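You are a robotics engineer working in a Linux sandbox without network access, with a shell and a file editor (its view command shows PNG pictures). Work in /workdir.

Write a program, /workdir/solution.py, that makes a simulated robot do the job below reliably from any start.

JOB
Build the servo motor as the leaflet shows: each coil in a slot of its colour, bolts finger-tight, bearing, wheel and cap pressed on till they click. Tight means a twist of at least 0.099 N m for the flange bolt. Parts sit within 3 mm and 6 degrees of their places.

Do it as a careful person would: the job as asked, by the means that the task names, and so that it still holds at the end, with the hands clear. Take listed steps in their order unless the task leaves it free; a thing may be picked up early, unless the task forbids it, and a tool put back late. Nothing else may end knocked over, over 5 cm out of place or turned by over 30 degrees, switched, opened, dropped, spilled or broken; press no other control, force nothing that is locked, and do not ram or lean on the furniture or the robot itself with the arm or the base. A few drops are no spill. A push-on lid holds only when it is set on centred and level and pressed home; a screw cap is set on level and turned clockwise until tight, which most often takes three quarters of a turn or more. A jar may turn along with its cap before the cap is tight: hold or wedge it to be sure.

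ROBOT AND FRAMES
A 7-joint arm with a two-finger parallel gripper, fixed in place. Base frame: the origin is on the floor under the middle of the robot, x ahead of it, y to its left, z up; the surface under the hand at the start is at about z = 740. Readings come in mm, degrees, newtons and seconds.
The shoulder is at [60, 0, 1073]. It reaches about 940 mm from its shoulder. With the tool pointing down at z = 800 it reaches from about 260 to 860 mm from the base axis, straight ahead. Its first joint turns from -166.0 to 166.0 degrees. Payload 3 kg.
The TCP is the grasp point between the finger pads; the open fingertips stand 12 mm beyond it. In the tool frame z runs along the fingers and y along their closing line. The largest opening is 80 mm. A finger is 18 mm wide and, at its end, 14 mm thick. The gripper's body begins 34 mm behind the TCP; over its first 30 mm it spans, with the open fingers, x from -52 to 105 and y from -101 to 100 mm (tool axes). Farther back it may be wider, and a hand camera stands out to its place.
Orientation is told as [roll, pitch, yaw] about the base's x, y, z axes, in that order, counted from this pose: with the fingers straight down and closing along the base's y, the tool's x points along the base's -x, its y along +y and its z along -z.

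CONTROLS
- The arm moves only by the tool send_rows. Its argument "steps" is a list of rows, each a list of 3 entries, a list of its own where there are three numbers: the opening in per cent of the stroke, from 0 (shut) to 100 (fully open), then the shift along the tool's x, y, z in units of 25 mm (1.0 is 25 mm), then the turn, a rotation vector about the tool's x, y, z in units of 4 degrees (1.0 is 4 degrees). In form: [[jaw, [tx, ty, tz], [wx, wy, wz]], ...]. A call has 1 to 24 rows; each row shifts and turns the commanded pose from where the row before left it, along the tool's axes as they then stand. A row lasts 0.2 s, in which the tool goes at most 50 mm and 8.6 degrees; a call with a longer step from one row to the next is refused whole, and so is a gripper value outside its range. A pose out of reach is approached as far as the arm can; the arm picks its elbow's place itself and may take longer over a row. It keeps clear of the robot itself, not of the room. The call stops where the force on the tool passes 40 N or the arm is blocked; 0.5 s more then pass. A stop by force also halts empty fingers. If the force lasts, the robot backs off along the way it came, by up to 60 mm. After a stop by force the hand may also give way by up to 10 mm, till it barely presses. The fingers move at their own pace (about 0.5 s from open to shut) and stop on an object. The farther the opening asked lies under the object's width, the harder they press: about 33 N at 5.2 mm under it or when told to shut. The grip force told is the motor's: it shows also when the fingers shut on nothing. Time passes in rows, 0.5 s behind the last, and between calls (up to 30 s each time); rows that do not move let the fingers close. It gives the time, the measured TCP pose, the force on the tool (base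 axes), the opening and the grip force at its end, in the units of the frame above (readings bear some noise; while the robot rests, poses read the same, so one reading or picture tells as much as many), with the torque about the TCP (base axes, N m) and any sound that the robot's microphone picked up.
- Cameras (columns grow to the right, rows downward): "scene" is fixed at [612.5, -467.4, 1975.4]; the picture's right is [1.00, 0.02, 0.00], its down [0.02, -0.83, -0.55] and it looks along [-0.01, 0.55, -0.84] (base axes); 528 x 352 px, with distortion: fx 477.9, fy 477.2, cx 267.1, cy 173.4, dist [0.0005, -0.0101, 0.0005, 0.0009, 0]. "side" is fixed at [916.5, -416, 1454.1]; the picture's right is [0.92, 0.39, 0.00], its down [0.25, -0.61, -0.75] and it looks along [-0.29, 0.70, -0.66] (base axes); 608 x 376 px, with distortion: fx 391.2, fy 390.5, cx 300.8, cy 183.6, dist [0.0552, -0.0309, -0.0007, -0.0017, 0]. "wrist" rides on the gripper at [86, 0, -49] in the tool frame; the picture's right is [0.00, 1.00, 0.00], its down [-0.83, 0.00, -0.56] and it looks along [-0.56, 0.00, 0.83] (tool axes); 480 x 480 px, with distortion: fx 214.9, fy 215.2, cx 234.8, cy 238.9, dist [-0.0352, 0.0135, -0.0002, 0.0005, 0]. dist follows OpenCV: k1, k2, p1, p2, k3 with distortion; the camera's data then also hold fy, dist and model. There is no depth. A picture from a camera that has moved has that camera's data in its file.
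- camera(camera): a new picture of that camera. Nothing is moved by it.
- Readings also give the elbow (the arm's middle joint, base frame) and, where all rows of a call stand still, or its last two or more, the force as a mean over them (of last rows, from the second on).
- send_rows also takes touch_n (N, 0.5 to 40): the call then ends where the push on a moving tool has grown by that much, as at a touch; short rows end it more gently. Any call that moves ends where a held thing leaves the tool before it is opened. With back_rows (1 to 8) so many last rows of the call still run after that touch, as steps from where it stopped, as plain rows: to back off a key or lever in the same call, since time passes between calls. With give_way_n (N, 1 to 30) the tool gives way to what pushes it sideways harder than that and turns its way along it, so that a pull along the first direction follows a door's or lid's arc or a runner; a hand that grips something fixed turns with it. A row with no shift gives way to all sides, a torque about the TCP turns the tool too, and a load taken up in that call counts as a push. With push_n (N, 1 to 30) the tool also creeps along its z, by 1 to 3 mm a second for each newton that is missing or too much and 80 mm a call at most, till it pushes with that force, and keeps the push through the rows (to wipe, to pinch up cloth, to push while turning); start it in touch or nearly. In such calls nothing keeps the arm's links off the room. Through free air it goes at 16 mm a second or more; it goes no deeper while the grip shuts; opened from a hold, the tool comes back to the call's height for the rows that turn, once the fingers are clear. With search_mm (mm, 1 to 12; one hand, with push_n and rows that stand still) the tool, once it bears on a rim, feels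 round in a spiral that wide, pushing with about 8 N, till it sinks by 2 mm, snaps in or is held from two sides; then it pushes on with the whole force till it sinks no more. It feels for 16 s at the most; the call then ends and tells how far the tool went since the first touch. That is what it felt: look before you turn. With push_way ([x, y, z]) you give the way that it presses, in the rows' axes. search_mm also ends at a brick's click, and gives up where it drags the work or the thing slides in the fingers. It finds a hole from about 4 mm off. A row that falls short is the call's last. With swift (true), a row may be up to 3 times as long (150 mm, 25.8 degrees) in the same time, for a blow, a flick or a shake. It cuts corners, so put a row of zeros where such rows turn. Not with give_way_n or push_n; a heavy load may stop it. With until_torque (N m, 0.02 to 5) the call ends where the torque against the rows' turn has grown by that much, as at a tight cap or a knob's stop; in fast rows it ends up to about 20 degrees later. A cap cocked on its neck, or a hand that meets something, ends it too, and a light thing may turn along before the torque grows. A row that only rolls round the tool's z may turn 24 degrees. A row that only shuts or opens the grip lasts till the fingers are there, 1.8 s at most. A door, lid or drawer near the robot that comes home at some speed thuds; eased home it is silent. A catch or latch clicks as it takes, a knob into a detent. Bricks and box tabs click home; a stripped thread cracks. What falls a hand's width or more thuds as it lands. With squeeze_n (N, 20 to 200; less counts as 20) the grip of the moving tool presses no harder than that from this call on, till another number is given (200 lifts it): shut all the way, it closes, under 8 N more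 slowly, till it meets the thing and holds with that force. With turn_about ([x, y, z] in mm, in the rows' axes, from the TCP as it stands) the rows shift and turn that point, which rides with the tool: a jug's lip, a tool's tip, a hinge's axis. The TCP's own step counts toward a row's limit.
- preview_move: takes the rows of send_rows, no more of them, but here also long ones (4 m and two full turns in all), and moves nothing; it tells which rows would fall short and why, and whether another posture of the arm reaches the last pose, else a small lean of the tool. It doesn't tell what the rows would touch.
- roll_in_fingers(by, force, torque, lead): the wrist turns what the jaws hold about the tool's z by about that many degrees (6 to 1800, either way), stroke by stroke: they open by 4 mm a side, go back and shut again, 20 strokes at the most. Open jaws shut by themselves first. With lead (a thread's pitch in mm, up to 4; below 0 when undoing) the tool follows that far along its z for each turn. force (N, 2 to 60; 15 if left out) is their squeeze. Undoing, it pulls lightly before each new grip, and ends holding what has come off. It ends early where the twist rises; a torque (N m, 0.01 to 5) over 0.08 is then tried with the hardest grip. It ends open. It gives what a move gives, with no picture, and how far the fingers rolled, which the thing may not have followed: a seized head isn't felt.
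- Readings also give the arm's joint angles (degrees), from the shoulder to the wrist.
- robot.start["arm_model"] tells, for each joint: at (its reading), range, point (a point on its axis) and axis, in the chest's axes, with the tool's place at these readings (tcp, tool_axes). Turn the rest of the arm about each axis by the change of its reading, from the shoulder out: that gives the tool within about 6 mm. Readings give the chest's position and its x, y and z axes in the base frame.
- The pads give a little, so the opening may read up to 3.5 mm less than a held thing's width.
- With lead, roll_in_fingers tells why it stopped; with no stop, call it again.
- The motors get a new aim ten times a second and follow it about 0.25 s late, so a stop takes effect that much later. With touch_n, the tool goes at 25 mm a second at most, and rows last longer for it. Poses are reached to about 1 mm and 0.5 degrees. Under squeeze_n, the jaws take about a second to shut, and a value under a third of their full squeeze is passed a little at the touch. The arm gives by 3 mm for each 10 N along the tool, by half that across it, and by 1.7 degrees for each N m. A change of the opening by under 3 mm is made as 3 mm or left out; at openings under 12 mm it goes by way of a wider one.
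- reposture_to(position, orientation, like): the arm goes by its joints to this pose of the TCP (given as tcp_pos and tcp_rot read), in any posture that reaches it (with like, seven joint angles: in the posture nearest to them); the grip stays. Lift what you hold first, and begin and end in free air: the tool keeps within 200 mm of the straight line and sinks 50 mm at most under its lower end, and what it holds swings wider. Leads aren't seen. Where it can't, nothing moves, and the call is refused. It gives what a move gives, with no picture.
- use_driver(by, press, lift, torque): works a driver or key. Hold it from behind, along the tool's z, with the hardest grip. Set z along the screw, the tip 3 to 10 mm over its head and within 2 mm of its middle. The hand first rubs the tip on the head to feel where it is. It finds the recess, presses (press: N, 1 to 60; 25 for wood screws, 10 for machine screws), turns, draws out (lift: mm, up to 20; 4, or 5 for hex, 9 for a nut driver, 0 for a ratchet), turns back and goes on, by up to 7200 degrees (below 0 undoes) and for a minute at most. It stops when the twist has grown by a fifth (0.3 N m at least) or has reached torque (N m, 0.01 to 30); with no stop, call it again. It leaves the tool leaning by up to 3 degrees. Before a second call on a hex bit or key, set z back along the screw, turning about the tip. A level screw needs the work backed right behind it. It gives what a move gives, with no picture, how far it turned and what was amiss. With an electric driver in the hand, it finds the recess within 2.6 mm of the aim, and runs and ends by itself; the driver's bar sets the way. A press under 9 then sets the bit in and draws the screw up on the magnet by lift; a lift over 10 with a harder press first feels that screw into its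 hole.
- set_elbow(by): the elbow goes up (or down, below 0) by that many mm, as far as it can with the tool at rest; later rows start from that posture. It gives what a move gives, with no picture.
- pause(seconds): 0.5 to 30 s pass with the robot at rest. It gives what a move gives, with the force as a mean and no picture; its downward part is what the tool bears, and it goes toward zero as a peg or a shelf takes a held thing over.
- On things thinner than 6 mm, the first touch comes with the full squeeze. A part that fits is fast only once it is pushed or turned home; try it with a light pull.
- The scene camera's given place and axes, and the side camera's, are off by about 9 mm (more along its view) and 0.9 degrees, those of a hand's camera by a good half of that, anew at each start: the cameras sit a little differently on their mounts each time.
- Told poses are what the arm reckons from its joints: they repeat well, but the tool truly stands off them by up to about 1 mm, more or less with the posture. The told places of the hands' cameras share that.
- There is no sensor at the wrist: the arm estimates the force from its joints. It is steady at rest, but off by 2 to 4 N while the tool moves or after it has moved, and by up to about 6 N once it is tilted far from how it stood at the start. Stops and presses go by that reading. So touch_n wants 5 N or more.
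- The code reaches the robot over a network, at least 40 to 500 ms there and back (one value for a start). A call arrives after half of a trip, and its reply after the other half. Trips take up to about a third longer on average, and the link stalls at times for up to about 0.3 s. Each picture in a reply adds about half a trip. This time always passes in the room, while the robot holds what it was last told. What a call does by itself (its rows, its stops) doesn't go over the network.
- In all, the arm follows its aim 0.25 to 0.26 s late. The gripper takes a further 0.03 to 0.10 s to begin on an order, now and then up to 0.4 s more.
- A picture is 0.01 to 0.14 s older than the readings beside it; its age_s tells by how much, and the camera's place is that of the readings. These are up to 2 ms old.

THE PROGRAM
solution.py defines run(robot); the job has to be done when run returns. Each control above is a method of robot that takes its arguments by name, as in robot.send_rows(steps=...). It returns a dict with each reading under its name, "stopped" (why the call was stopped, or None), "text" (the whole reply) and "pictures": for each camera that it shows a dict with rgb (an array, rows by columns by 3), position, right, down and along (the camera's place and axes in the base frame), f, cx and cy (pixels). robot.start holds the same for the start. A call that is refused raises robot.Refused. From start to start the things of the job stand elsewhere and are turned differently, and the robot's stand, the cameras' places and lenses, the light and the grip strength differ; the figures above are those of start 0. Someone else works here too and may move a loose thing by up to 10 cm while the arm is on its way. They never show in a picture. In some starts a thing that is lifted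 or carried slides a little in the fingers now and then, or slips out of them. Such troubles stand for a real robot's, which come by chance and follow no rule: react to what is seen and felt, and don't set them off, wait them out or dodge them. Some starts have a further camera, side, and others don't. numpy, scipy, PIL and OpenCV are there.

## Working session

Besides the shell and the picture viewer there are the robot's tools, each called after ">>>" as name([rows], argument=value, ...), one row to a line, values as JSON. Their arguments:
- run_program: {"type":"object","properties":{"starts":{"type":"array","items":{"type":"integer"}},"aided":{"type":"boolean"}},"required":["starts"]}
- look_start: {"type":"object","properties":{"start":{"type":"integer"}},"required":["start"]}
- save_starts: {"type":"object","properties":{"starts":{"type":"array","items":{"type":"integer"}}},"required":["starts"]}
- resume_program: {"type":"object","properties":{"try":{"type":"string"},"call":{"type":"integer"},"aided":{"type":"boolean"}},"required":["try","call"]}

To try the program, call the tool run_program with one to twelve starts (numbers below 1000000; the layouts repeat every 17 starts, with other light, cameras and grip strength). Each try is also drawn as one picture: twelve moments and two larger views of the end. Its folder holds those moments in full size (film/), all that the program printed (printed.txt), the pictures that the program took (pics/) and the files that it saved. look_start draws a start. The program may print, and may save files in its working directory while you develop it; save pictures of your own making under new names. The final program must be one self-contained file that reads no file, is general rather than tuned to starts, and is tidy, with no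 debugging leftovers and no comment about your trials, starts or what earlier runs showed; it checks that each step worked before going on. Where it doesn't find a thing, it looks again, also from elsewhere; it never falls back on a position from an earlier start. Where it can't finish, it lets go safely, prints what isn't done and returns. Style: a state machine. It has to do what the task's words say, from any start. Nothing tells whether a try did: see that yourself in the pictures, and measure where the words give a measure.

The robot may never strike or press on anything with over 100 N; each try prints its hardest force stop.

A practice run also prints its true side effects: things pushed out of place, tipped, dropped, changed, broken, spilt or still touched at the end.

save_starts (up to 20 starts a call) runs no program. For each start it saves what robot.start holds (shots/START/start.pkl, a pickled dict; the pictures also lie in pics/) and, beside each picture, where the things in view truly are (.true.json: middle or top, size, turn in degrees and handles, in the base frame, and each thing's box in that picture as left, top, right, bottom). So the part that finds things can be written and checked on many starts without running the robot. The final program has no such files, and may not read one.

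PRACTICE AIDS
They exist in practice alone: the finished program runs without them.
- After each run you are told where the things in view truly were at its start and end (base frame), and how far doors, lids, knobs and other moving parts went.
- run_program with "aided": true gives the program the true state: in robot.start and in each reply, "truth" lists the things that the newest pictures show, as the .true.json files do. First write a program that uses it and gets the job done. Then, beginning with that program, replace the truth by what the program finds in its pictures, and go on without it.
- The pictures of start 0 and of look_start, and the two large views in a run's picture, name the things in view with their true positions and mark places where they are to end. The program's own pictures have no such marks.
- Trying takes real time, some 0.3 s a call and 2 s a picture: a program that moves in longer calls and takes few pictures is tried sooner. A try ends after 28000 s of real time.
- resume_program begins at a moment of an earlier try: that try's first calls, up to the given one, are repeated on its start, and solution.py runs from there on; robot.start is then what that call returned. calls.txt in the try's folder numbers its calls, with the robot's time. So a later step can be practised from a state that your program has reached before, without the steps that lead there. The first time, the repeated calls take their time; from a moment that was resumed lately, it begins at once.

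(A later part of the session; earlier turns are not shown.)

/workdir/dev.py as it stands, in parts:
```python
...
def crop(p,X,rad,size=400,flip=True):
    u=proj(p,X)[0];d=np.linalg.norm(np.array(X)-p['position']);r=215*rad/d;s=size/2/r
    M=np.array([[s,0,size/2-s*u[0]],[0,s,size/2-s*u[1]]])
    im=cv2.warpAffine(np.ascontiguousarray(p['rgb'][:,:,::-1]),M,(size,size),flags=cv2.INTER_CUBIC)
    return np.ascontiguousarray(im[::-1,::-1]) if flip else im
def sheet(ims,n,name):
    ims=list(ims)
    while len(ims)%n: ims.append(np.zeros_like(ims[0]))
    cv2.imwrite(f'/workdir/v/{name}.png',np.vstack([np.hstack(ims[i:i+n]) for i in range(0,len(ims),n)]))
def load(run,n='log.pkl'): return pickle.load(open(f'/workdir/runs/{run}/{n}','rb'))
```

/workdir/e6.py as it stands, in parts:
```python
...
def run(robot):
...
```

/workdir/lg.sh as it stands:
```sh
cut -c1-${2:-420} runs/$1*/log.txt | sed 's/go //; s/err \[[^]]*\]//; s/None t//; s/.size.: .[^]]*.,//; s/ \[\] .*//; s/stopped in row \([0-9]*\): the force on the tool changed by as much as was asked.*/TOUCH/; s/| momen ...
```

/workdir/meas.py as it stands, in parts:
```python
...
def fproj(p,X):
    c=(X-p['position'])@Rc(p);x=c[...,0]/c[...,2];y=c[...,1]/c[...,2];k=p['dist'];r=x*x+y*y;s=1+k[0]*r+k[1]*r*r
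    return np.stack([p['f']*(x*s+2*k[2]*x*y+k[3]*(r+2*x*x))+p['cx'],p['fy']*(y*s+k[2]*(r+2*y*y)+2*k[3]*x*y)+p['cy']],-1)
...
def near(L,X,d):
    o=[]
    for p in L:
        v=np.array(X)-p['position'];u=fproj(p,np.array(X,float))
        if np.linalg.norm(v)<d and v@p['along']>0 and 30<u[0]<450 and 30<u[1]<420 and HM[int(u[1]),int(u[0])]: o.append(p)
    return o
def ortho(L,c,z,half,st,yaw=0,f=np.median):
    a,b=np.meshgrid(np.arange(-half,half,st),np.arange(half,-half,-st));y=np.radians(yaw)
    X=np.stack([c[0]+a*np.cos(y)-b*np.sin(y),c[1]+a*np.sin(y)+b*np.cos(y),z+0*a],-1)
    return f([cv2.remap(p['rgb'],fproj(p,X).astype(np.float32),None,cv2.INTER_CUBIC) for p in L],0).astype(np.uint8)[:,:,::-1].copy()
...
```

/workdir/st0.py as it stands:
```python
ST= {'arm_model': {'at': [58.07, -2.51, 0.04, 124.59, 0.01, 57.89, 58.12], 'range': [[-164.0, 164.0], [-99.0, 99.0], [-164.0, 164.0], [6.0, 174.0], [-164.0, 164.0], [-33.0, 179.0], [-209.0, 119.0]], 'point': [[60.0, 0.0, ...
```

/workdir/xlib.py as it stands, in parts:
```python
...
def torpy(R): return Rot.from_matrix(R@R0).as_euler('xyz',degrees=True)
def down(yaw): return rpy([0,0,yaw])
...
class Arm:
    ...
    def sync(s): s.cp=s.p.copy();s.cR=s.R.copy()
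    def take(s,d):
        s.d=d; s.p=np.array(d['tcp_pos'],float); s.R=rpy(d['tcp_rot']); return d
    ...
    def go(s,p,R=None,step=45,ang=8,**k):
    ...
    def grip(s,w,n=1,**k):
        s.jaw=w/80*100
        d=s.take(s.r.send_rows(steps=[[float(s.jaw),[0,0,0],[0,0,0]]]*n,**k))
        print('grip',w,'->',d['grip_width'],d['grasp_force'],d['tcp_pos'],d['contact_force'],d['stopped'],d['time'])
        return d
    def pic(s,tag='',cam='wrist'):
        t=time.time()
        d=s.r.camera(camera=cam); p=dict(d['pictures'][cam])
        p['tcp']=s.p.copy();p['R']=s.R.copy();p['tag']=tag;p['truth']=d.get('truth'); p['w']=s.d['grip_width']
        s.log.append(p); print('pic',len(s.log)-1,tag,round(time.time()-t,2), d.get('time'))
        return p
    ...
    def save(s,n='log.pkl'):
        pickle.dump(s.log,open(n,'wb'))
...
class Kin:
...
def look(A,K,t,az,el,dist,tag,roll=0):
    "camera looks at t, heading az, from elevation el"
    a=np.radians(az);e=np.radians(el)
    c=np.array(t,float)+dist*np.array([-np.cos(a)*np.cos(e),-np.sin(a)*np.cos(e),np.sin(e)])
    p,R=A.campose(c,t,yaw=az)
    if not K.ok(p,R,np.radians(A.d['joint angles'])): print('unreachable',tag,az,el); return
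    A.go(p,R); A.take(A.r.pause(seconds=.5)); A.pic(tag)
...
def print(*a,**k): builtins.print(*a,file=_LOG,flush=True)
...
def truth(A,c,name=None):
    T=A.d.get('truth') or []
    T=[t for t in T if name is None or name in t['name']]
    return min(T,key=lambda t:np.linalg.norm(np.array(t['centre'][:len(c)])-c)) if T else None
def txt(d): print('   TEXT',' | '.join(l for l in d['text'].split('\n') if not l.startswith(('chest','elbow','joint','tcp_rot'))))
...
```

```bash
cd /workdir; sh lg.sh 007 | tail -n +10
```

```text
grip 30 -> 30.4 0.1 [600.3, 318.9, 873.0] [0.8, -1.3, -1.0] None 20.3
[576.7 310.3 938.4] -> [576.7, 311.0, 938.0] [0.0, -21.1, 20.1]  F [0.0, -1.7, -1.6] w 30.4  21.3
   TRUE ('servo rotor', [601.0, 318.0, 826.0], -8.0, 0)
== bearing
[777.  123.  933.5] -> [776.7, 123.6, 933.2] [0.1, 0.2, 20.0]  F [-0.1, -1.1, -0.7] w 52.6  23.4
[777.  123.  783.5] -> [776.2, 123.0, 782.2] [0.0, 0.1, 19.9]  F [0.3, -0.9, -0.1] w 52.6  25.0
[777.  123.  753.5] -> [776.4, 123.0, 752.8] [0.0, 0.1, 19.9]  F [0.0, -0.3, -3.3] w 52.6  26.0
grip 0 -> 30.8 32.8 [776.8, 123.0, 752.2] [0.2, -1.6, -2.5] None 27.0
   TEXT time: 27.0 | : [776.8, 123.0, 752.2] | F: [0.2, -1.6, -2.5] | mean force: [-0.18, -1.4, -2.76] | w: 30.8 
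[777.  123.  933.5] -> [776.3, 122.9, 932.8] [0.0, 0.1, 19.9]  F [0.8, -0.7, -1.9] w 30.8  28.5
   TRUE ('sealed bearing', [777.0, 124.0, 925.0], -57.0, 0)
[601.  318.3 920. ] -> [600.2, 318.6, 919.9] [0.0, 0.0, 19.9]  F [1.1, -3.7, -2.2] w 30.8  30.5
   TRUE ('sealed bearing', [601.0, 319.0, 913.0], -57.0, 0)
[601.  318.3 870. ] -> [601.6, 318.5, 897.4] [0.1, 0.1, 19.9]  F [-0.1, 0.5, -0.6] w 30.8 TOUCH
   TEXT time: 32.5 | : [601.6, 318.5, 897.4] | F: [-0.1, 0.5, -0.6] | w: 30.8 | TOUCH
   TRUE ('sealed bearing', [602.0, 319.0, 890.0], -57.0, 2)
push 8 {}
   TEXT time: 34.8 | : [601.2, 318.8, 892.4] | F: [0.0, -1.9, 1.6] | mean force: [-0.92, -1.09, 6.13] | w: 30.8 
   TRUE ('sealed bearing', [602.0, 319.0, 885.0], -56.0, 7)
push 14 {}
   TEXT time: 37.1 | : [602.2, 318.7, 878.9] | F: [-3.5, -2.7, 13.5] | mean force: [-2.15, -1.76, 7.95] | w: 30.8 
   TRUE ('sealed bearing', [603.0, 319.0, 872.0], -56.0, 1)
push 20 {}
   TEXT time: 39.5 | : [602.6, 319.1, 877.2] | F: [-3.9, -3.8, 19.8] | mean force: [-3.85, -3.58, 18.43] | w: 30.8 
   TRUE ('sealed bearing', [603.0, 320.0, 872.0], -56.0, 1)
push 28 {}
   TEXT time: 41.8 | : [603.2, 319.1, 876.2] | F: [-5.2, -4.3, 27.2] | mean force: [-5.01, -4.12, 25.97] | w: 30.8 | heard: snap
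   TRUE ('sealed bearing', [604.0, 319.0, 872.0], -56.0, 2)
grip 45 -> 44.9 0.0 [603.0, 318.8, 876.2] [-0.5, 0.1, -0.7] None 44.0
[603.  318.8 946.2] -> [601.6, 318.8, 930.6] [0.1, -0.2, 19.8]  F [2.5, 1.2, -2.3] w 44.9  45.0
   TRUE ('sealed bearing', [601.0, 318.0, 871.0], -56.0, 0)
== rear
[760 100 950] -> [760.6, 99.9, 950.2] [-0.1, 0.5, 6.0]  F [1.7, 0.6, -2.9] w 67.9  47.2
tilt 39
[914.7  89.7 831.9] -> [915.5, 89.6, 831.9] [-0.4, -38.5, 6.3]  F [1.1, -1.2, -2.6] w 67.9  49.2
[946.  93. 793.] -> [946.1, 92.7, 793.3] [-0.4, -38.6, 6.3]  F [-0.9, -3.2, -1.8] w 67.9  51.9
grip 0 -> 44.1 33.1 [946.5, 92.6, 793.5] [-1.7, -4.4, 0.9] None 53.4
   TEXT time: 53.4 | : [946.5, 92.6, 793.5] | F: [-1.7, -4.4, 0.9] | mean force: [-0.61, -3.0, -0.28] | w: 44.1 
[946.  93. 818.] -> [946.4, 92.6, 818.0] [-0.1, -38.6, 6.1]  F [1.2, -0.7, -4.9] w 43.7  55.2
   TRUE ('rear housing', [946.0, 93.0, 790.0], 6.0, 0)
[800 130 980] -> [800.3, 130.4, 980.0] [-0.1, -38.6, 6.2]  F [0.8, -1.0, -5.8] w 43.7  57.0
[601.  318.3 965. ] -> [601.1, 318.2, 965.4] [-0.2, -38.7, 45.2]  F [0.2, 0.9, -5.9] w 43.7  59.8
   TEXT time: 61.4 | : [601.2, 318.1, 965.5] | F: [0.1, 0.9, -5.9] | mean force: [0.2, 0.9, -5.99] | w: 43.7 
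   TRUE ('rear housing', [601.0, 318.0, 938.0], 45.0, 0)
[601.  318.3 875. ] -> [601.2, 317.9, 885.6] [-0.2, -38.6, 45.2]  F [-0.2, -1.9, -7.6] w 43.7 TOUCH
   TEXT time: 65.7 | : [601.2, 317.9, 885.6] | F: [-0.2, -1.9, -7.6] | w: 43.7 | TOUCH
   TRUE ('rear housing', [601.0, 318.0, 858.0], 45.0, 0)
push 12 {}
   TEXT time: 68.0 | : [601.2, 317.9, 885.4] | F: [-3.8, -3.3, 8.5] | mean force: [-3.62, -3.29, 7.68] | w: 43.7 
   TRUE ('rear housing', [601.0, 318.0, 858.0], 45.0, 0)
grip 60 -> 59.7 0.0 [601.3, 317.8, 885.4] [-0.4, -2.0, -2.1] None 69.9
[569.8 286.8 939.7] -> [570.4, 287.5, 932.1] [0.0, -38.7, 44.9]  F [1.5, -1.0, -3.3] w 59.7  70.9
   TRUE ('rear housing', [601.0, 318.0, 858.0], 45.0, 0)
[582.2 318.3 960.1] -> [582.1, 318.0, 960.3] [0.0, -5.9, 0.2]  F [-0.2, -2.0, -0.7] w 59.7  73.1
[620.8 325.5 959.6] -> [621.5, 325.1, 959.6] [0.1, 19.3, 20.1]  F [0.5, 0.1, -1.0] w 59.7  75.9
[601.  299.5 960.1] -> [602.0, 299.2, 959.9] [-0.2, -6.0, 90.2]  F [1.1, -0.5, -1.2] w 59.7  79.9
[593.8 338.1 959.6] -> [595.4, 337.5, 960.8] [-0.2, 19.3, 109.7]  F [0.8, -1.3, -0.3] w 59.7  82.5
```

```bash
cd /workdir
python3 -c "
from meas import *
L=load('007_start0')
print([(i,p['tag']) for i,p in enumerate(L)])
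ims=[cv2.resize(L[i]['rgb'][::-1,::-1,::-1][20:340,80:400],(480,480),interpolation=cv2.INTER_CUBIC) for i in (0,1,3,4,9,11,12,13)]
ims+=[crop(p,[601,318,865],100,480) for p in L[-4:]]
sheet(ims,4,'a')
"
```

```text
[(0, 'rotorheld'), (1, 'out'), (2, 'bearheld'), (3, 'bearabove'), (4, 'bearin'), (5, 'bearin'), (6, 'bearin'), (7, 'bearin'), (8, 'bearin'), (9, 'out'), (10, 'pre'), (11, 'rearheld'), (12, 'rearabove'), (13, 'rearin'), (14, 'rearin'), (15, 'out'), (16, 'top'), (17, 'top'), (18, 'top'), (19, 'top')]
```

View /workdir/v/a.png

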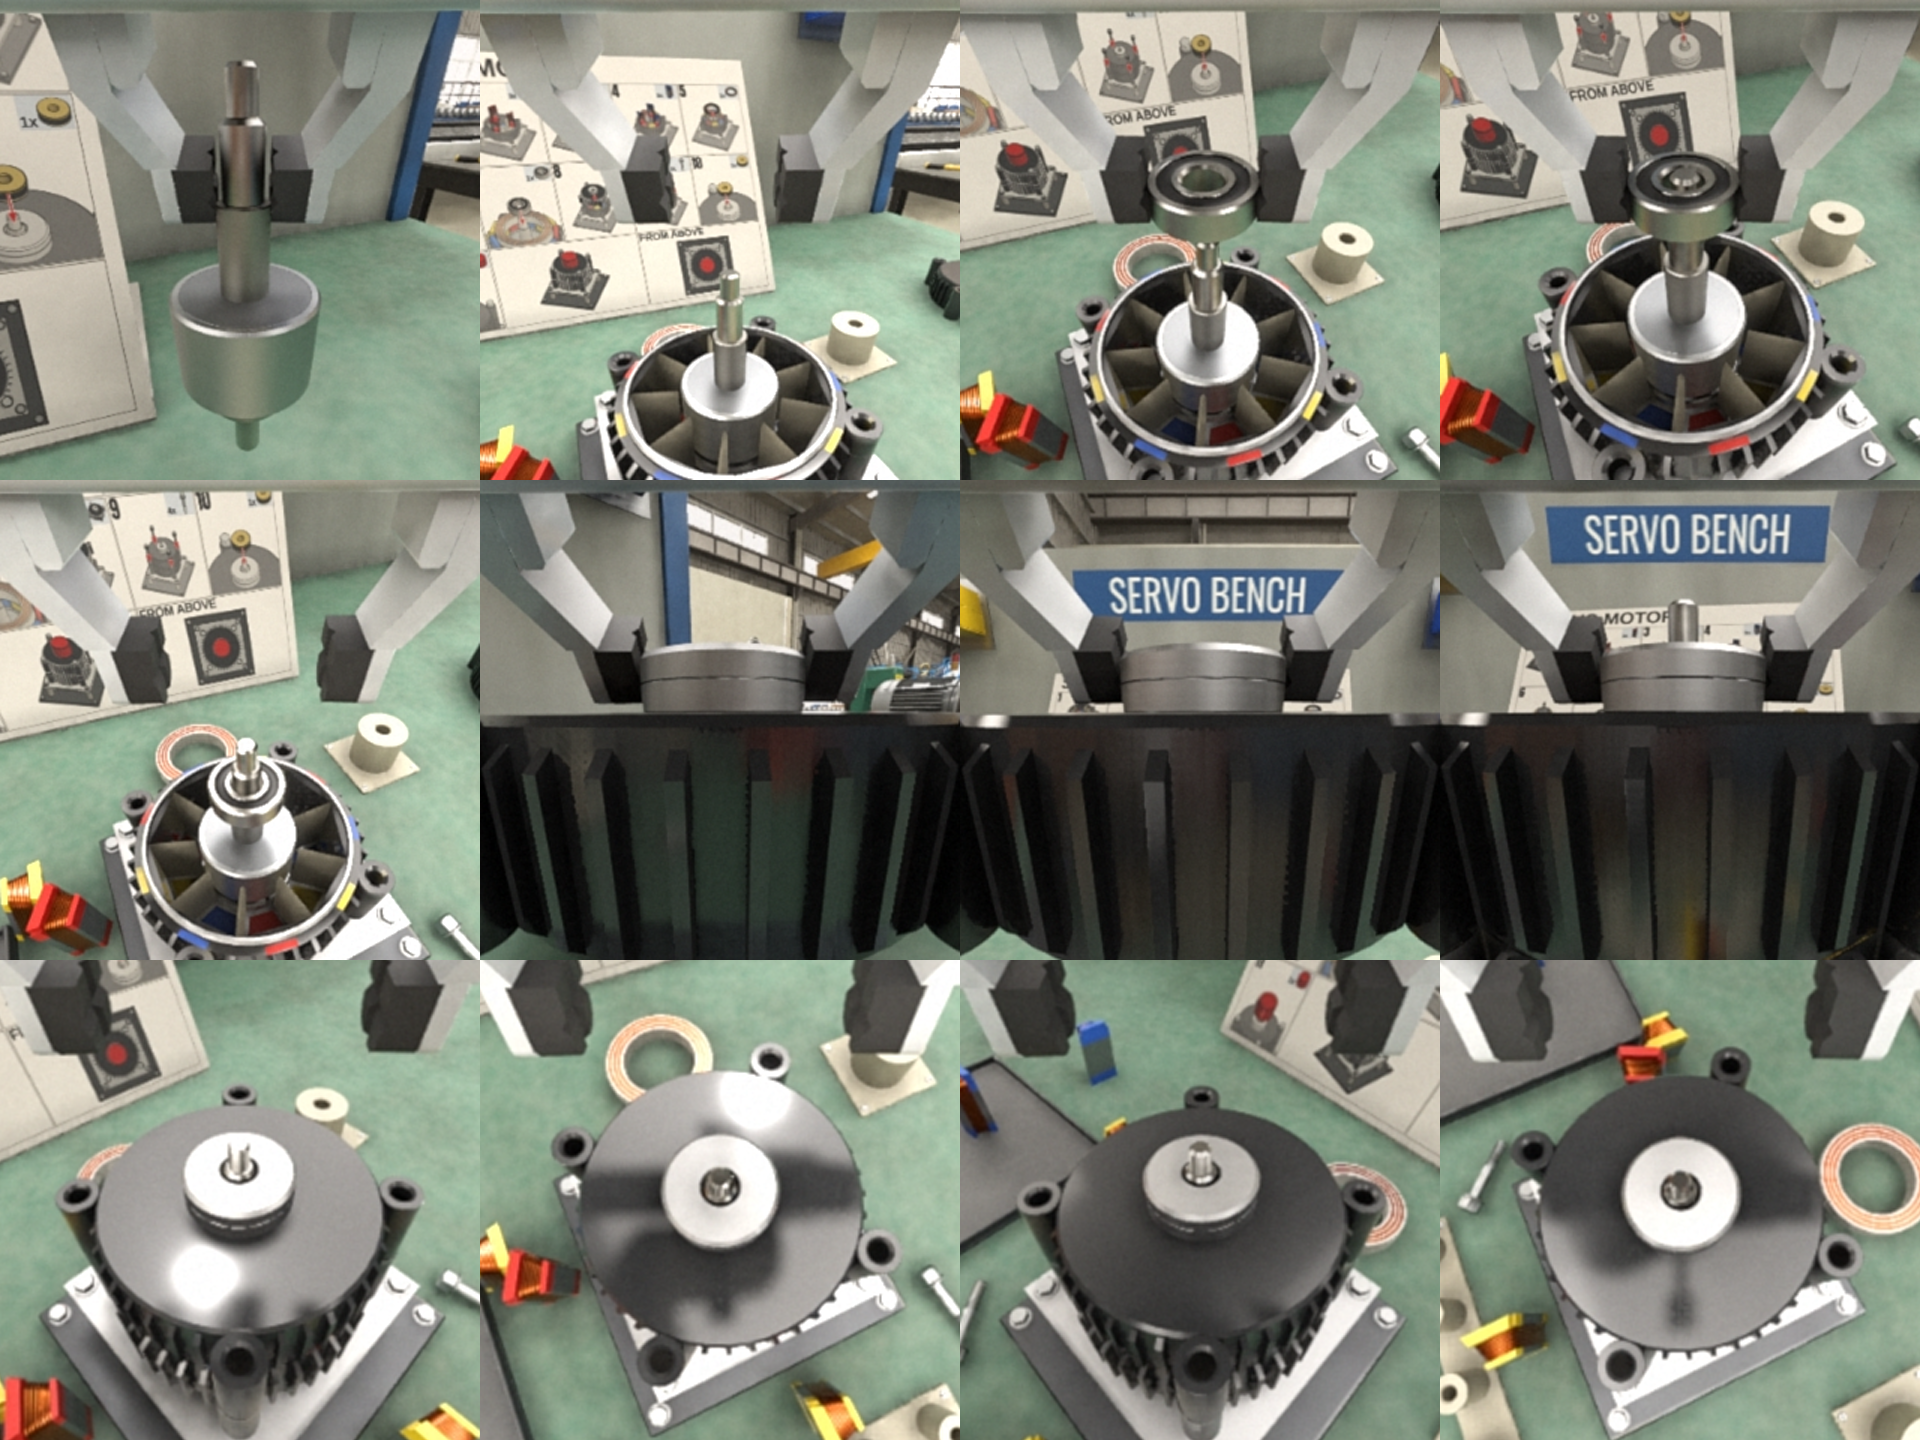

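```bash
cd /workdir; cat >> meas.py <<'EOF'
def grid(im,half,st,g=10):
    n=im.shape[0]
    for k in np.arange(-(half//g)*g,half,g):
        u=int(round((k+half)/st));v=int(round((half-k)/st))
        cv2.line(im,(u,0),(u,8 if k else 20),(0,0,255),1);cv2.line(im,(0,v),(8 if k else 20,v),(0,0,255),1)
        for j in np.arange(-(half//g)*g,half,g): cv2.circle(im,(u,int(round((half-j)/st))),1,(0,0,255) if k and j else (0,255,255),-1)
    return im
def plane(p,o,ex,ey,half,st):
    a,b=np.meshgrid(np.arange(-half,half,st),np.arange(half,-half,-st));X=np.array(o)+a[...,None]*ex+b[...,None]*ey
    return grid(cv2.remap(p['rgb'],fproj(p,X).astype(np.float32),None,cv2.INTER_CUBIC)[:,:,::-1].copy(),half,st)
EOF
python3 -c "
from meas import *
A=load('003_start0','ba.pkl')
ims=[]
for c in ([177,467],[613,160],[450,319]):
    L=sorted(near(A,c+[746],300),key=lambda p:np.linalg.norm(p['position'][:2]-c))[:1]
    ims.append(grid(ortho(L,c,746,40,1/6),40,1/6))
print([(i,p['tag']) for i,p in enumerate(A) if 'coil' in p['tag']])
c=np.array([252.5,390,740]);y=np.radians(40);ex=np.array([np.cos(y),np.sin(y),0]);ey=np.array([-ex[1],ex[0],0]);ez=np.array([0,0,1.])
ims.append(plane(A[25],c+ez*58,ex,ey,20,1/12))
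ims.append(plane(A[27],c+ez*30-ey*15,ex,ez,40,1/6))
ims.append(plane(A[27],c+ez*30-ey*9,ex,ez,40,1/6))
ims.append(plane(A[28],c+ez*30-ex*10.5,ey,ez,40,1/6))
ims.append(plane(A[28],c+ez*30+ex*5,ey,ez,40,1/6))
sheet(ims,4,'a')
"
```

```text
[(19, 'coil'), (20, 'coil'), (21, 'coil'), (22, 'coil'), (23, 'coil'), (24, 'coil2'), (25, 'coil2'), (26, 'coil2'), (27, 'coil2'), (28, 'coil2')]
```

View /workdir/v/a.png

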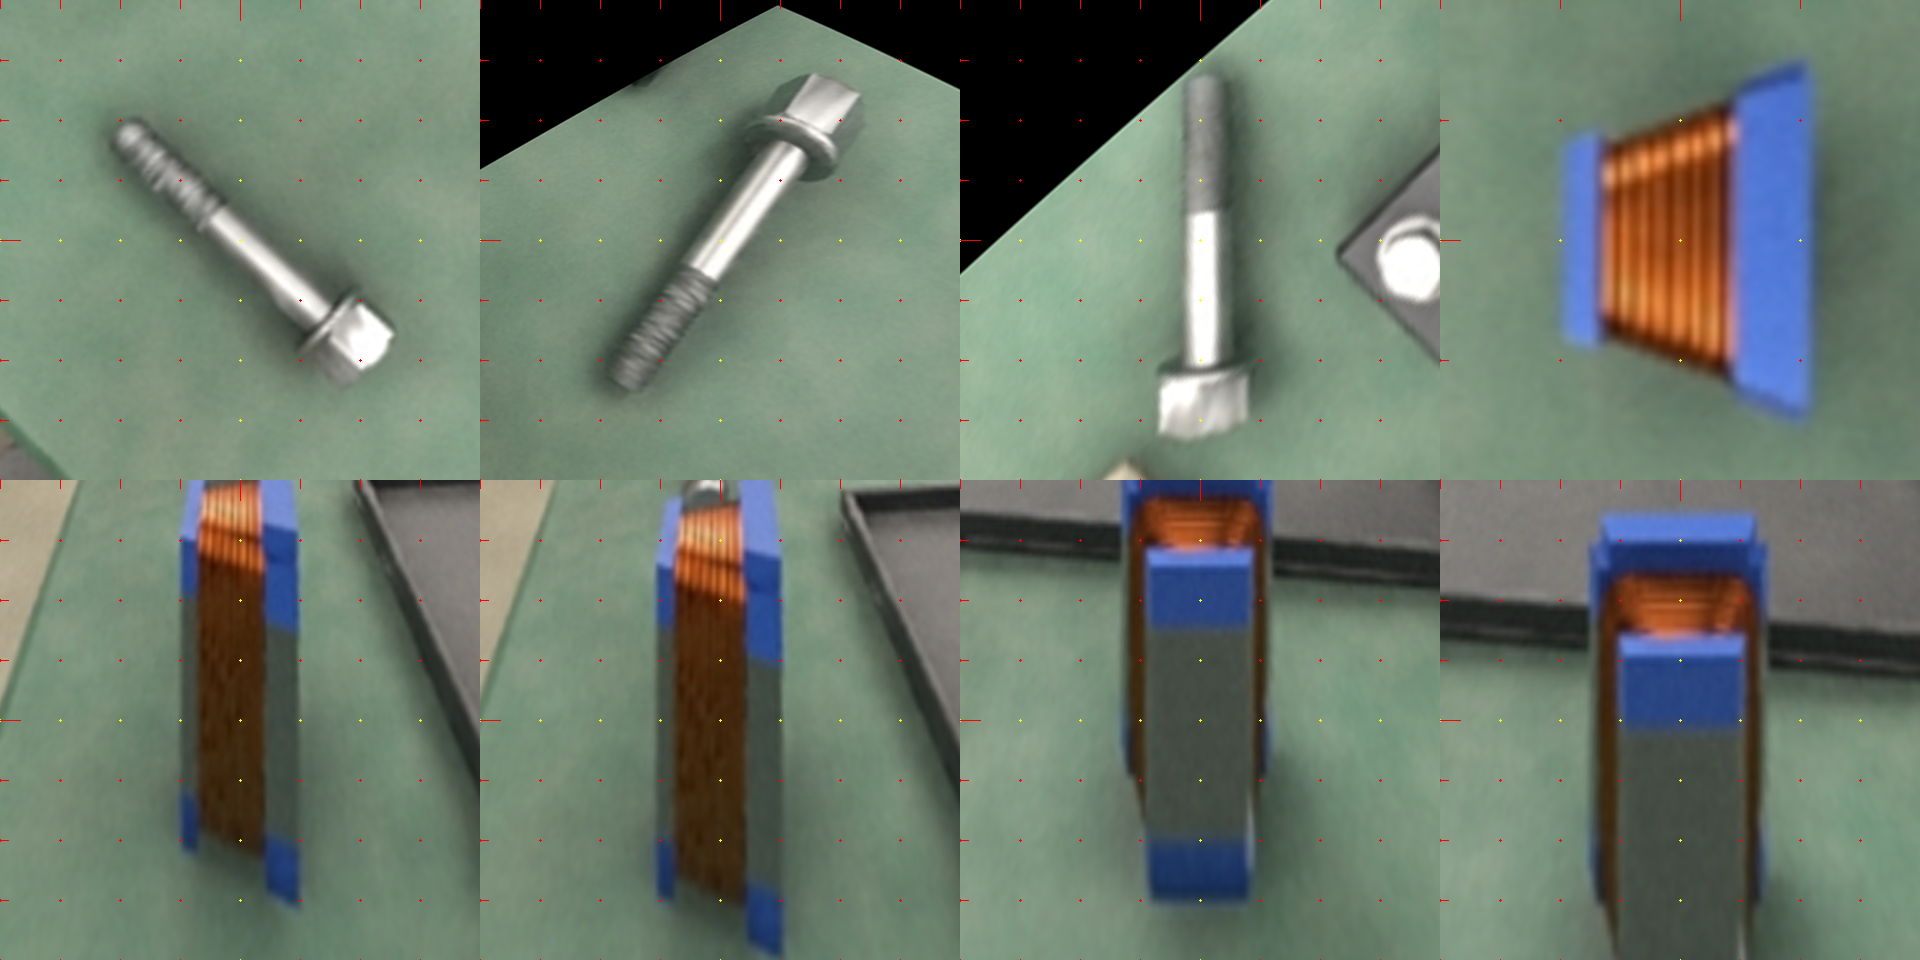

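```bash
cd /workdir
cat > e7.py <<'EOF'
M=np.array([601.0,318.3,740]);Z=np.array([0,0,1.])
def az(a): return np.array([np.cos(np.radians(a)),np.sin(np.radians(a)),0])
def push(A,f,n=8,**k):
    way=(A.R.T@[0,0,-1.]).tolist()
    d=A.take(A.r.send_rows(steps=[[float(A.jaw),[0,0,0],[0,0,0]]]*n,push_n=f,push_way=way,**k));A.sync();print('push',f,k);txt(d);return d
def tr(A,name,c=M[:2]):
    t=truth(A,c,name);print('   TRUE',t and (t['name'],t['centre'],t['yaw'],t['tilt']))
def repo(A,p,R,like=None):
    k={} if like is None else {'like':like}
    d=A.take(A.r.reposture_to(position=list(map(float,p)),orientation=torpy(R).tolist(),**k));A.cp=np.array(p,float);A.cR=R
    print('repo',np.round(p),d['tcp_pos'],d['joint angles'],d['time'],d['stopped'])
def run(robot):
    A=Arm(robot);K=Kin(ST)
    for c,a,al,sg,lug,head in [([613.5,160],-125.5,45,1,180,10),([450.5,319],90,45,1,-90,30),([178,466.7],136.8,28,-1,90,0)]:
        print('== bolt',c)
        d=az(a);al=np.radians(al);z=-np.cos(al)*Z+np.sin(al)*d;x=sg*(np.cos(al)*d+np.sin(al)*Z);R=np.c_[x,np.cross(z,x),z]
        C=np.array([*c,746.]);G=C-5*d;g=G-d*(12*np.sin(al)-9*np.cos(al));g[2]=741.5+9*np.sin(al)+12*np.cos(al)
        A.grip(28);A.go([A.p[0],A.p[1],980]);repo(A,[g[0],g[1],950],R);A.go(g+Z*30);A.pic('pre');A.go(g,step=6,touch_n=10);txt(A.grip(0));A.go(g+Z*210);A.pic('boltheld');tr(A,'bolt',c)
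        ax=np.cos(np.radians(5))*d-np.sin(np.radians(5))*Z
        tip=R.T@(C+28.5*ax-g);axt=R.T@ax;print('tip',tip,axt)
        y=np.cross(Z,az(head))*sg;B=np.c_[-Z,y,np.cross(-Z,y)];T=np.c_[axt,[0,1,0],np.cross(axt,[0,1,0])];R2=B@T.T
        L=M+65.9*az(lug)
        repo(A,L+Z*190-R2@tip,R2);print(torpy(R2));A.go(L+Z*140-R2@tip);A.pic('boltabove');print(L);tr(A,'bolt',L[:2])
        d=A.go(L+Z*110-R2@tip,step=5,touch_n=6);txt(d);tr(A,'bolt',L[:2])
        if d['stopped']: push(A,8,search_mm=5);tr(A,'bolt',L[:2])
        A.pic('boltin');A.grip(24,2);A.go(A.p-A.R[:,2]*40+Z*40);A.pic('out');tr(A,'bolt',L[:2])
        repo(A,L+Z*220,down(lug if lug!=180 else 0));A.sync()
        t=truth(A,L[:2],'bolt')
        if t is None or np.linalg.norm(t['centre'][:2]-L[:2])>6: continue
        top=t['centre'][2]+28.5
        A.go([L[0],L[1],top+25]);A.pic('screw');A.go([L[0],L[1],top+5],step=10,touch_n=10)
        for i in range(4):
            d=A.take(robot.roll_in_fingers(by=1800,force=15,torque=.13,lead=1.25));A.sync();txt(d);print([k for k in d]);tr(A,'bolt',L[:2])
            if 'twist' in d['text'] or d['stopped']: break
        A.jaw=A.d['grip_width']/.8;A.grip(26);A.go(A.p+Z*40);A.pic('out');tr(A,'bolt',L[:2])
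    print('== wheel')
    g=np.array([591.6,85.1,753.5]);A.jaw=60;A.go([A.p[0],A.p[1],980]);repo(A,g+Z*200,down(20));A.go(g+Z*30);A.go(g,step=15);txt(A.grip(0));A.go(g+Z*180);A.pic('wheelheld')
    A.go(M+Z*180);A.pic('wheelabove');txt(A.go(M+Z*150,step=5,touch_n=6));A.pic('wheelin')
    for f in (8,14,20,28): 
        d=push(A,f);A.pic('wheelin')
        if 'heard' in d['text']:break
    print(robot.preview_move(steps=[[0,[0,0,-1],[0,0,0]]]))
    A.grip(45,2);A.go(A.p+Z*70);A.pic('out')
    print('== cap')
    g=np.array([672,-33.7,768]);A.jaw=95;A.go(g+Z*200);A.go(g+Z*30);A.go(g,step=15);txt(A.grip(0));A.go(g+Z*180);A.pic('capheld')
    A.go(M+Z*195);A.pic('capabove');txt(A.go(M+Z*150,step=5,touch_n=6));A.pic('capin')
    for f in (8,14,20,28): 
        d=push(A,f);A.pic('capin')
        if 'heard' in d['text']:break
    A.grip(70,2);A.go(A.p+Z*70);A.pic('out')
    for a in (0,90): look(A,K,M+[0,0,140],a,35,190,'top')
    A.save()
EOF
cat xlib.py st0.py e7.py > solution.py
```

```text
(no output)
```

>>> resume_program(try="007_start0", call=63, aided=true)

```text
start 0: the program ran to its end; ended at 218 s after 103 calls; force stops 4, the hardest at 40 N; side effects: none; picture: runs/008_start0/film.png
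truly, at the start (base frame, mm): red coil middle [539.0, 412.0, 771.0], turned 109.0 degrees; yellow coil middle [359.0, 252.0, 771.0], turned -91.0 degrees; blue coil middle [252.0, 390.0, 771.0], turned 40.0 degrees; red coil middle [353.0, 674.0, 771.0], turned 42.0 degrees; yellow coil middle [536.0, 447.0, 772.0], turned -45.0 degrees; blue coil middle [392.0, 505.0, 774.0], turned 51.0 degrees; red coil middle [223.0, 598.0, 771.0], turned 149.0 degrees; yellow coil middle [527.0, 227.0, 771.0], turned 136.0 degrees; blue coil middle [489.0, 594.0, 771.0], turned -49.0 degrees; servo rotor middle [873.0, 292.0, 810.0], turned -6.0 degrees; busbar ring middle [714.0, 410.0, 747.0], turned 64.0 degrees; rear housing middle [946.0, 93.0, 766.0], turned 6.0 degrees; sealed bearing middle [777.0, 123.0, 745.0], turned -57.0 degrees; flange bolt middle [177.0, 467.0, 746.0], turned -151.0 degrees; flange bolt middle [613.0, 160.0, 746.0], turned -30.0 degrees; flange bolt middle [450.0, 319.0, 746.0], turned 20.0 degrees
truly, at the end (base frame, mm): red coil middle [539.0, 412.0, 771.0], turned 109.0 degrees; yellow coil middle [359.0, 252.0, 771.0], turned -91.0 degrees; blue coil middle [252.0, 391.0, 771.0], turned 40.0 degrees; red coil middle [353.0, 674.0, 771.0], turned 42.0 degrees; yellow coil middle [536.0, 447.0, 772.0], turned -45.0 degrees; blue coil middle [392.0, 505.0, 774.0], turned 51.0 degrees; red coil middle [223.0, 598.0, 771.0], turned 149.0 degrees; yellow coil middle [527.0, 227.0, 771.0], turned 136.0 degrees; blue coil middle [489.0, 594.0, 771.0], turned -49.0 degrees; servo rotor middle [601.0, 318.0, 826.0], turned -6.0 degrees; busbar ring middle [714.0, 410.0, 747.0], turned 64.0 degrees; rear housing middle [601.0, 318.0, 858.0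], turned 51.0 degrees; sealed bearing middle [601.0, 318.0, 871.0], turned -54.0 degrees; flange bolt middle [177.0, 467.0, 746.0], turned -151.0 degrees; flange bolt middle [613.0, 160.0, 746.0], turned -30.0 degrees; flange bolt middle [450.0, 319.0, 746.0], turned 20.0 degrees
```

```bash
cd /workdir; sh lg.sh 008 600 | grep -v "^\[.*F \[.*[0-9]$"
```

```text
== bolt [613.5, 160]
grip 28 -> 27.7 0.0 [594.5, 337.6, 960.1] [1.1, -1.3, -0.6] None 84.8
repo [618. 166. 950.] [617.3, 165.3, 949.6] [37.7, 39.4, -17.9, 82.0, -12.5, 98.2, -31.9] 87.2 None
[617.6 165.8 756.3] -> [617.9, 165.8, 842.4] [0.3, 45.1, 54.8]  F [-0.1, 0.8, 0.3] w 27.7 TOUCH
grip 0 -> 0.0 26.0 [618.0, 165.6, 842.4] [-0.8, -0.7, 3.0] None 90.9
   TEXT time: 90.9 | : [618.0, 165.6, 842.4] | F: [-0.8, -0.7, 3.0] | mean force: [-0.67, -0.31, 2.68] | w: 0.0 | stops so far: 1, the hardest at 40 N
   TRUE ('flange bolt', [613.0, 160.0, 746.0], -30.0, 85)
tip [1.60369613e+01 4.35395212e-14 3.41858200e+01] [6.42787610e-01 4.94533678e-17 7.66044443e-01]
repo [526. 317. 966.] [525.2, 316.6, 966.3] [110.9, 22.1, -78.0, 144.4, -23.2, -5.9, 55.1] 95.5 None
[-2.38541601e-15 -4.00000000e+01  1.00000000e+01]
[535.1 318.3 740. ]
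   TRUE ('flange bolt', [450.0, 319.0, 746.0], 20.0, 85)
   TEXT time: 98.5 | : [525.5, 316.5, 886.0] | F: [0.1, -0.9, -2.4] | w: 0.0 | stops so far: 1, the hardest at 40 N
   TRUE ('flange bolt', [450.0, 319.0, 746.0], 20.0, 85)
grip 24 -> 24.2 0.1 [525.4, 316.5, 886.2] [0.0, -1.3, -2.5] None 99.8
   TRUE ('flange bolt', [450.0, 319.0, 746.0], 20.0, 85)
repo [535. 318. 960.] [535.7, 318.2, 959.7] [67.5, 14.4, -34.8, 120.4, 10.8, 48.4, 26.2] 103.2 None
== bolt [450.5, 319]
grip 28 -> 28.1 0.1 [535.7, 318.2, 959.8] [0.5, 0.8, -1.2] None 104.0
repo [450. 312. 950.] [451.0, 311.5, 949.5] [39.6, -0.4, -7.3, 143.8, 78.7, 37.4, 55.9] 107.2 None
grip 0 -> 0.0 26.0 [450.4, 312.5, 799.6] [0.3, -0.9, -2.9] None 112.0
   TEXT time: 112.0 | : [450.4, 312.5, 799.6] | F: [0.3, -0.9, -2.9] | mean force: [0.36, -0.9, -3.01] | w: 0.0 | stops so far: 3, the hardest at 40 N
   TRUE ('flange bolt', [450.0, 319.0, 746.0], 20.0, 85)
tip [ 1.60369613e+01 -2.17453608e-15  3.41858200e+01] [6.42787610e-01 5.25606110e-33 7.66044443e-01]
repo [593. 248. 966.] [592.8, 247.8, 966.3] [-1.6, 10.9, 25.6, 142.3, -2.2, -11.8, -6.1] 116.2 None
[-3.18055468e-15 -4.00000000e+01  3.00000000e+01]
[601.  252.4 740. ]
   TRUE ('flange bolt', [613.0, 160.0, 746.0], -30.0, 85)
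   TEXT time: 119.1 | : [593.0, 247.6, 886.3] | F: [-0.2, -1.4, -1.7] | w: 0.0 | stops so far: 3, the hardest at 40 N
   TRUE ('flange bolt', [613.0, 160.0, 746.0], -30.0, 85)
grip 24 -> 24.2 0.2 [592.9, 247.7, 886.3] [-0.2, -1.3, -1.7] None 120.5
   TRUE ('flange bolt', [613.0, 160.0, 746.0], -30.0, 85)
repo [601. 252. 960.] [601.4, 252.8, 959.4] [-90.2, -44.4, 105.1, 111.6, 48.5, 64.6, 84.3] 124.8 None
== bolt [178, 466.7]
grip 28 -> 28.1 0.1 [601.4, 252.8, 959.3] [0.8, -1.0, -1.6] None 126.1
repo [180. 465. 950.] [179.4, 465.4, 950.0] [-25.0, 65.7, 89.9, 142.9, -61.0, 45.4, -29.3] 130.8 None
[180.  464.9 756.3] -> [181.2, 465.5, 800.6] [-0.3, -26.9, 136.9]  F [0.2, -0.4, 1.4] w 28.1 TOUCH
grip 0 -> 0.0 25.5 [181.0, 465.3, 801.6] [0.9, -0.5, 2.7] None 134.7
   TEXT time: 134.7 | : [181.0, 465.3, 801.6] | F: [0.9, -0.5, 2.7] | mean force: [0.93, -0.44, 2.55] | w: 0.0 | stops so far: 4, the hardest at 40 N
   TRUE ('flange bolt', [177.0, 467.0, 746.0], -151.0, 85)
tip [-2.14294712e+01  3.81353560e-14  2.58963061e+01] [-8.38670568e-01 -5.73999612e-17  5.44639035e-01]
repo [591. 384. 962.] [591.5, 383.9, 961.5] [-85.5, -35.8, 116.2, 118.3, -84.5, 7.7, -49.7] 139.9 None
[  0.  57. 180.]
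[601.  384.2 740. ]
   TRUE ('flange bolt', [450.0, 319.0, 746.0], 20.0, 85)
[591.  384.2 882.1] -> [590.5, 383.8, 884.1] [-0.1, 57.0, 179.8]  F [2.2, -2.1, 0.8] w 0.0 TOUCH
   TEXT time: 143.2 | : [590.5, 383.8, 884.1] | F: [2.2, -2.1, 0.8] | w: 0.0 | stops so far: 4, the hardest at 40 N | TOUCH
   TRUE ('flange bolt', [450.0, 319.0, 746.0], 20.0, 85)
push 8 {'search_mm': 5}
   TEXT time: 156.0 | : [580.3, 389.6, 853.5] | F: [1.7, -2.2, 6.4] | mean force: [0.16, -2.38, 5.2] | w: 0.0 | the tool went since the first touch: [-10.1, 5.5, -30.5] | stops so far: 4, the hardest at 40 N
   TRUE ('flange bolt', [450.0, 319.0, 746.0], 20.0, 85)
grip 24 -> 22.6 0.2 [577.8, 395.1, 855.9] [-2.6, 6.8, 3.5] None 157.8
   TRUE ('flange bolt', [450.0, 319.0, 746.0], 20.0, 85)
repo [601. 384. 960.] [601.0, 384.7, 959.5] [-103.8, -36.9, 130.8, 97.2, 31.5, 60.8, -73.4] 162.2 None
== wheel
repo [592.  85. 954.] [591.9, 86.1, 953.3] [-95.5, -33.4, 100.9, 125.6, 41.2, 55.0, -39.1] 165.4 None
grip 0 -> 26.9 33.4 [591.5, 85.2, 753.7] [0.7, 0.7, 0.2] None 170.1
   TEXT time: 170.1 | : [591.5, 85.2, 753.7] | F: [0.7, 0.7, 0.2] | mean force: [0.65, 0.72, 0.14] | w: 26.9 | stops so far: 4, the hardest at 40 N
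[601.  318.3 890. ] -> [601.7, 318.4, 900.8] [-0.1, -0.1, 20.0]  F [0.4, -0.9, 0.9] w 26.9 TOUCH
   TEXT time: 175.4 | : [601.7, 318.4, 900.8] | F: [0.4, -0.9, 0.9] | w: 26.9 | stops so far: 4, the hardest at 40 N | TOUCH
push 8 {}
   TEXT time: 177.8 | : [602.0, 318.6, 900.6] | F: [-1.3, -1.8, 9.1] | mean force: [-0.37, -1.54, 7.64] | w: 26.9 | stops so far: 4, the hardest at 40 N
push 14 {}
   TEXT time: 180.1 | : [602.0, 318.5, 900.5] | F: [-0.2, -2.1, 12.9] | mean force: [-0.48, -1.97, 12.97] | w: 26.9 | stops so far: 4, the hardest at 40 N
push 20 {}
   TEXT time: 182.5 | : [602.0, 318.7, 896.5] | F: [-1.8, -3.0, 18.3] | mean force: [-1.41, -2.88, 17.01] | w: 26.9 | heard: snap | stops so far: 4, the hardest at 40 N
{'stopped': None, 'text': 'every row is in reach', 'every row is in reach': '', 'truth': [{'name': 'red coil', 'centre': [539.0, 412.0, 771.0],  'yaw': 109.0, 'tilt': 0, 'foot_top_z': [740.0, 801.0]}, {'name': 'yellow coil', 'centre': [359.0, 252.0, 771.0], 'size': [21.0, 31.0, 61.0], 'yaw': -91.0, 'tilt': 0, 'foot_top_z': [740.0, 801.0]}, {'name': 'blue coil', 'centre': [252.0, 391.0, 771.0], 'size': [21.0, 31.0, 61.0], 'yaw': 40.0, 'tilt': 0, 'foot_top_z': [740.0, 801.0]}, {'name': 'red coil', 'centre': [353.0, 674.0, 771.0], 'size': [21.0, 31.0, 61.0], 'yaw': 42.0
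grip 45 -> 44.9 0.0 [601.9, 318.6, 896.5] [-0.7, -1.4, -0.6] None 184.3
== cap
grip 0 -> 0.0 26.0 [672.2, -34.3, 768.7] [0.7, -0.8, -1.3] None 191.3
   TEXT time: 191.3 | : [672.2, -34.3, 768.7] | F: [0.7, -0.8, -1.3] | mean force: [0.85, -0.76, -1.4] | w: 0.0 | stops so far: 4, the hardest at 40 N
[601.  318.3 890. ] -> [601.1, 318.5, 909.1] [0.2, 0.1, 20.0]  F [0.3, -0.1, 0.8] w 0.0 TOUCH
   TEXT time: 197.4 | : [601.1, 318.5, 909.1] | F: [0.3, -0.1, 0.8] | w: 0.0 | stops so far: 4, the hardest at 40 N | TOUCH
push 8 {}
   TEXT time: 199.7 | : [601.3, 318.6, 909.1] | F: [-2.0, -0.6, 9.2] | mean force: [-1.29, -0.38, 7.45] | w: 0.0 | stops so far: 4, the hardest at 40 N
push 14 {}
   TEXT time: 202.1 | : [601.1, 318.6, 909.1] | F: [-1.7, -1.4, 13.5] | mean force: [-1.77, -1.07, 13.03] | w: 0.0 | stops so far: 4, the hardest at 40 N
push 20 {}
   TEXT time: 204.4 | : [601.6, 318.8, 909.2] | F: [-3.0, -1.3, 20.3] | mean force: [-2.98, -1.37, 19.75] | w: 0.0 | stops so far: 4, the hardest at 40 N
push 28 {}
   TEXT time: 206.8 | : [601.8, 319.2, 909.3] | F: [-4.9, -2.1, 26.8] | mean force: [-5.01, -2.08, 27.21] | w: 0.0 | stops so far: 4, the hardest at 40 N
grip 70 -> 69.8 0.0 [602.8, 318.8, 909.3] [-0.6, -0.9, -2.0] None 209.5
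```

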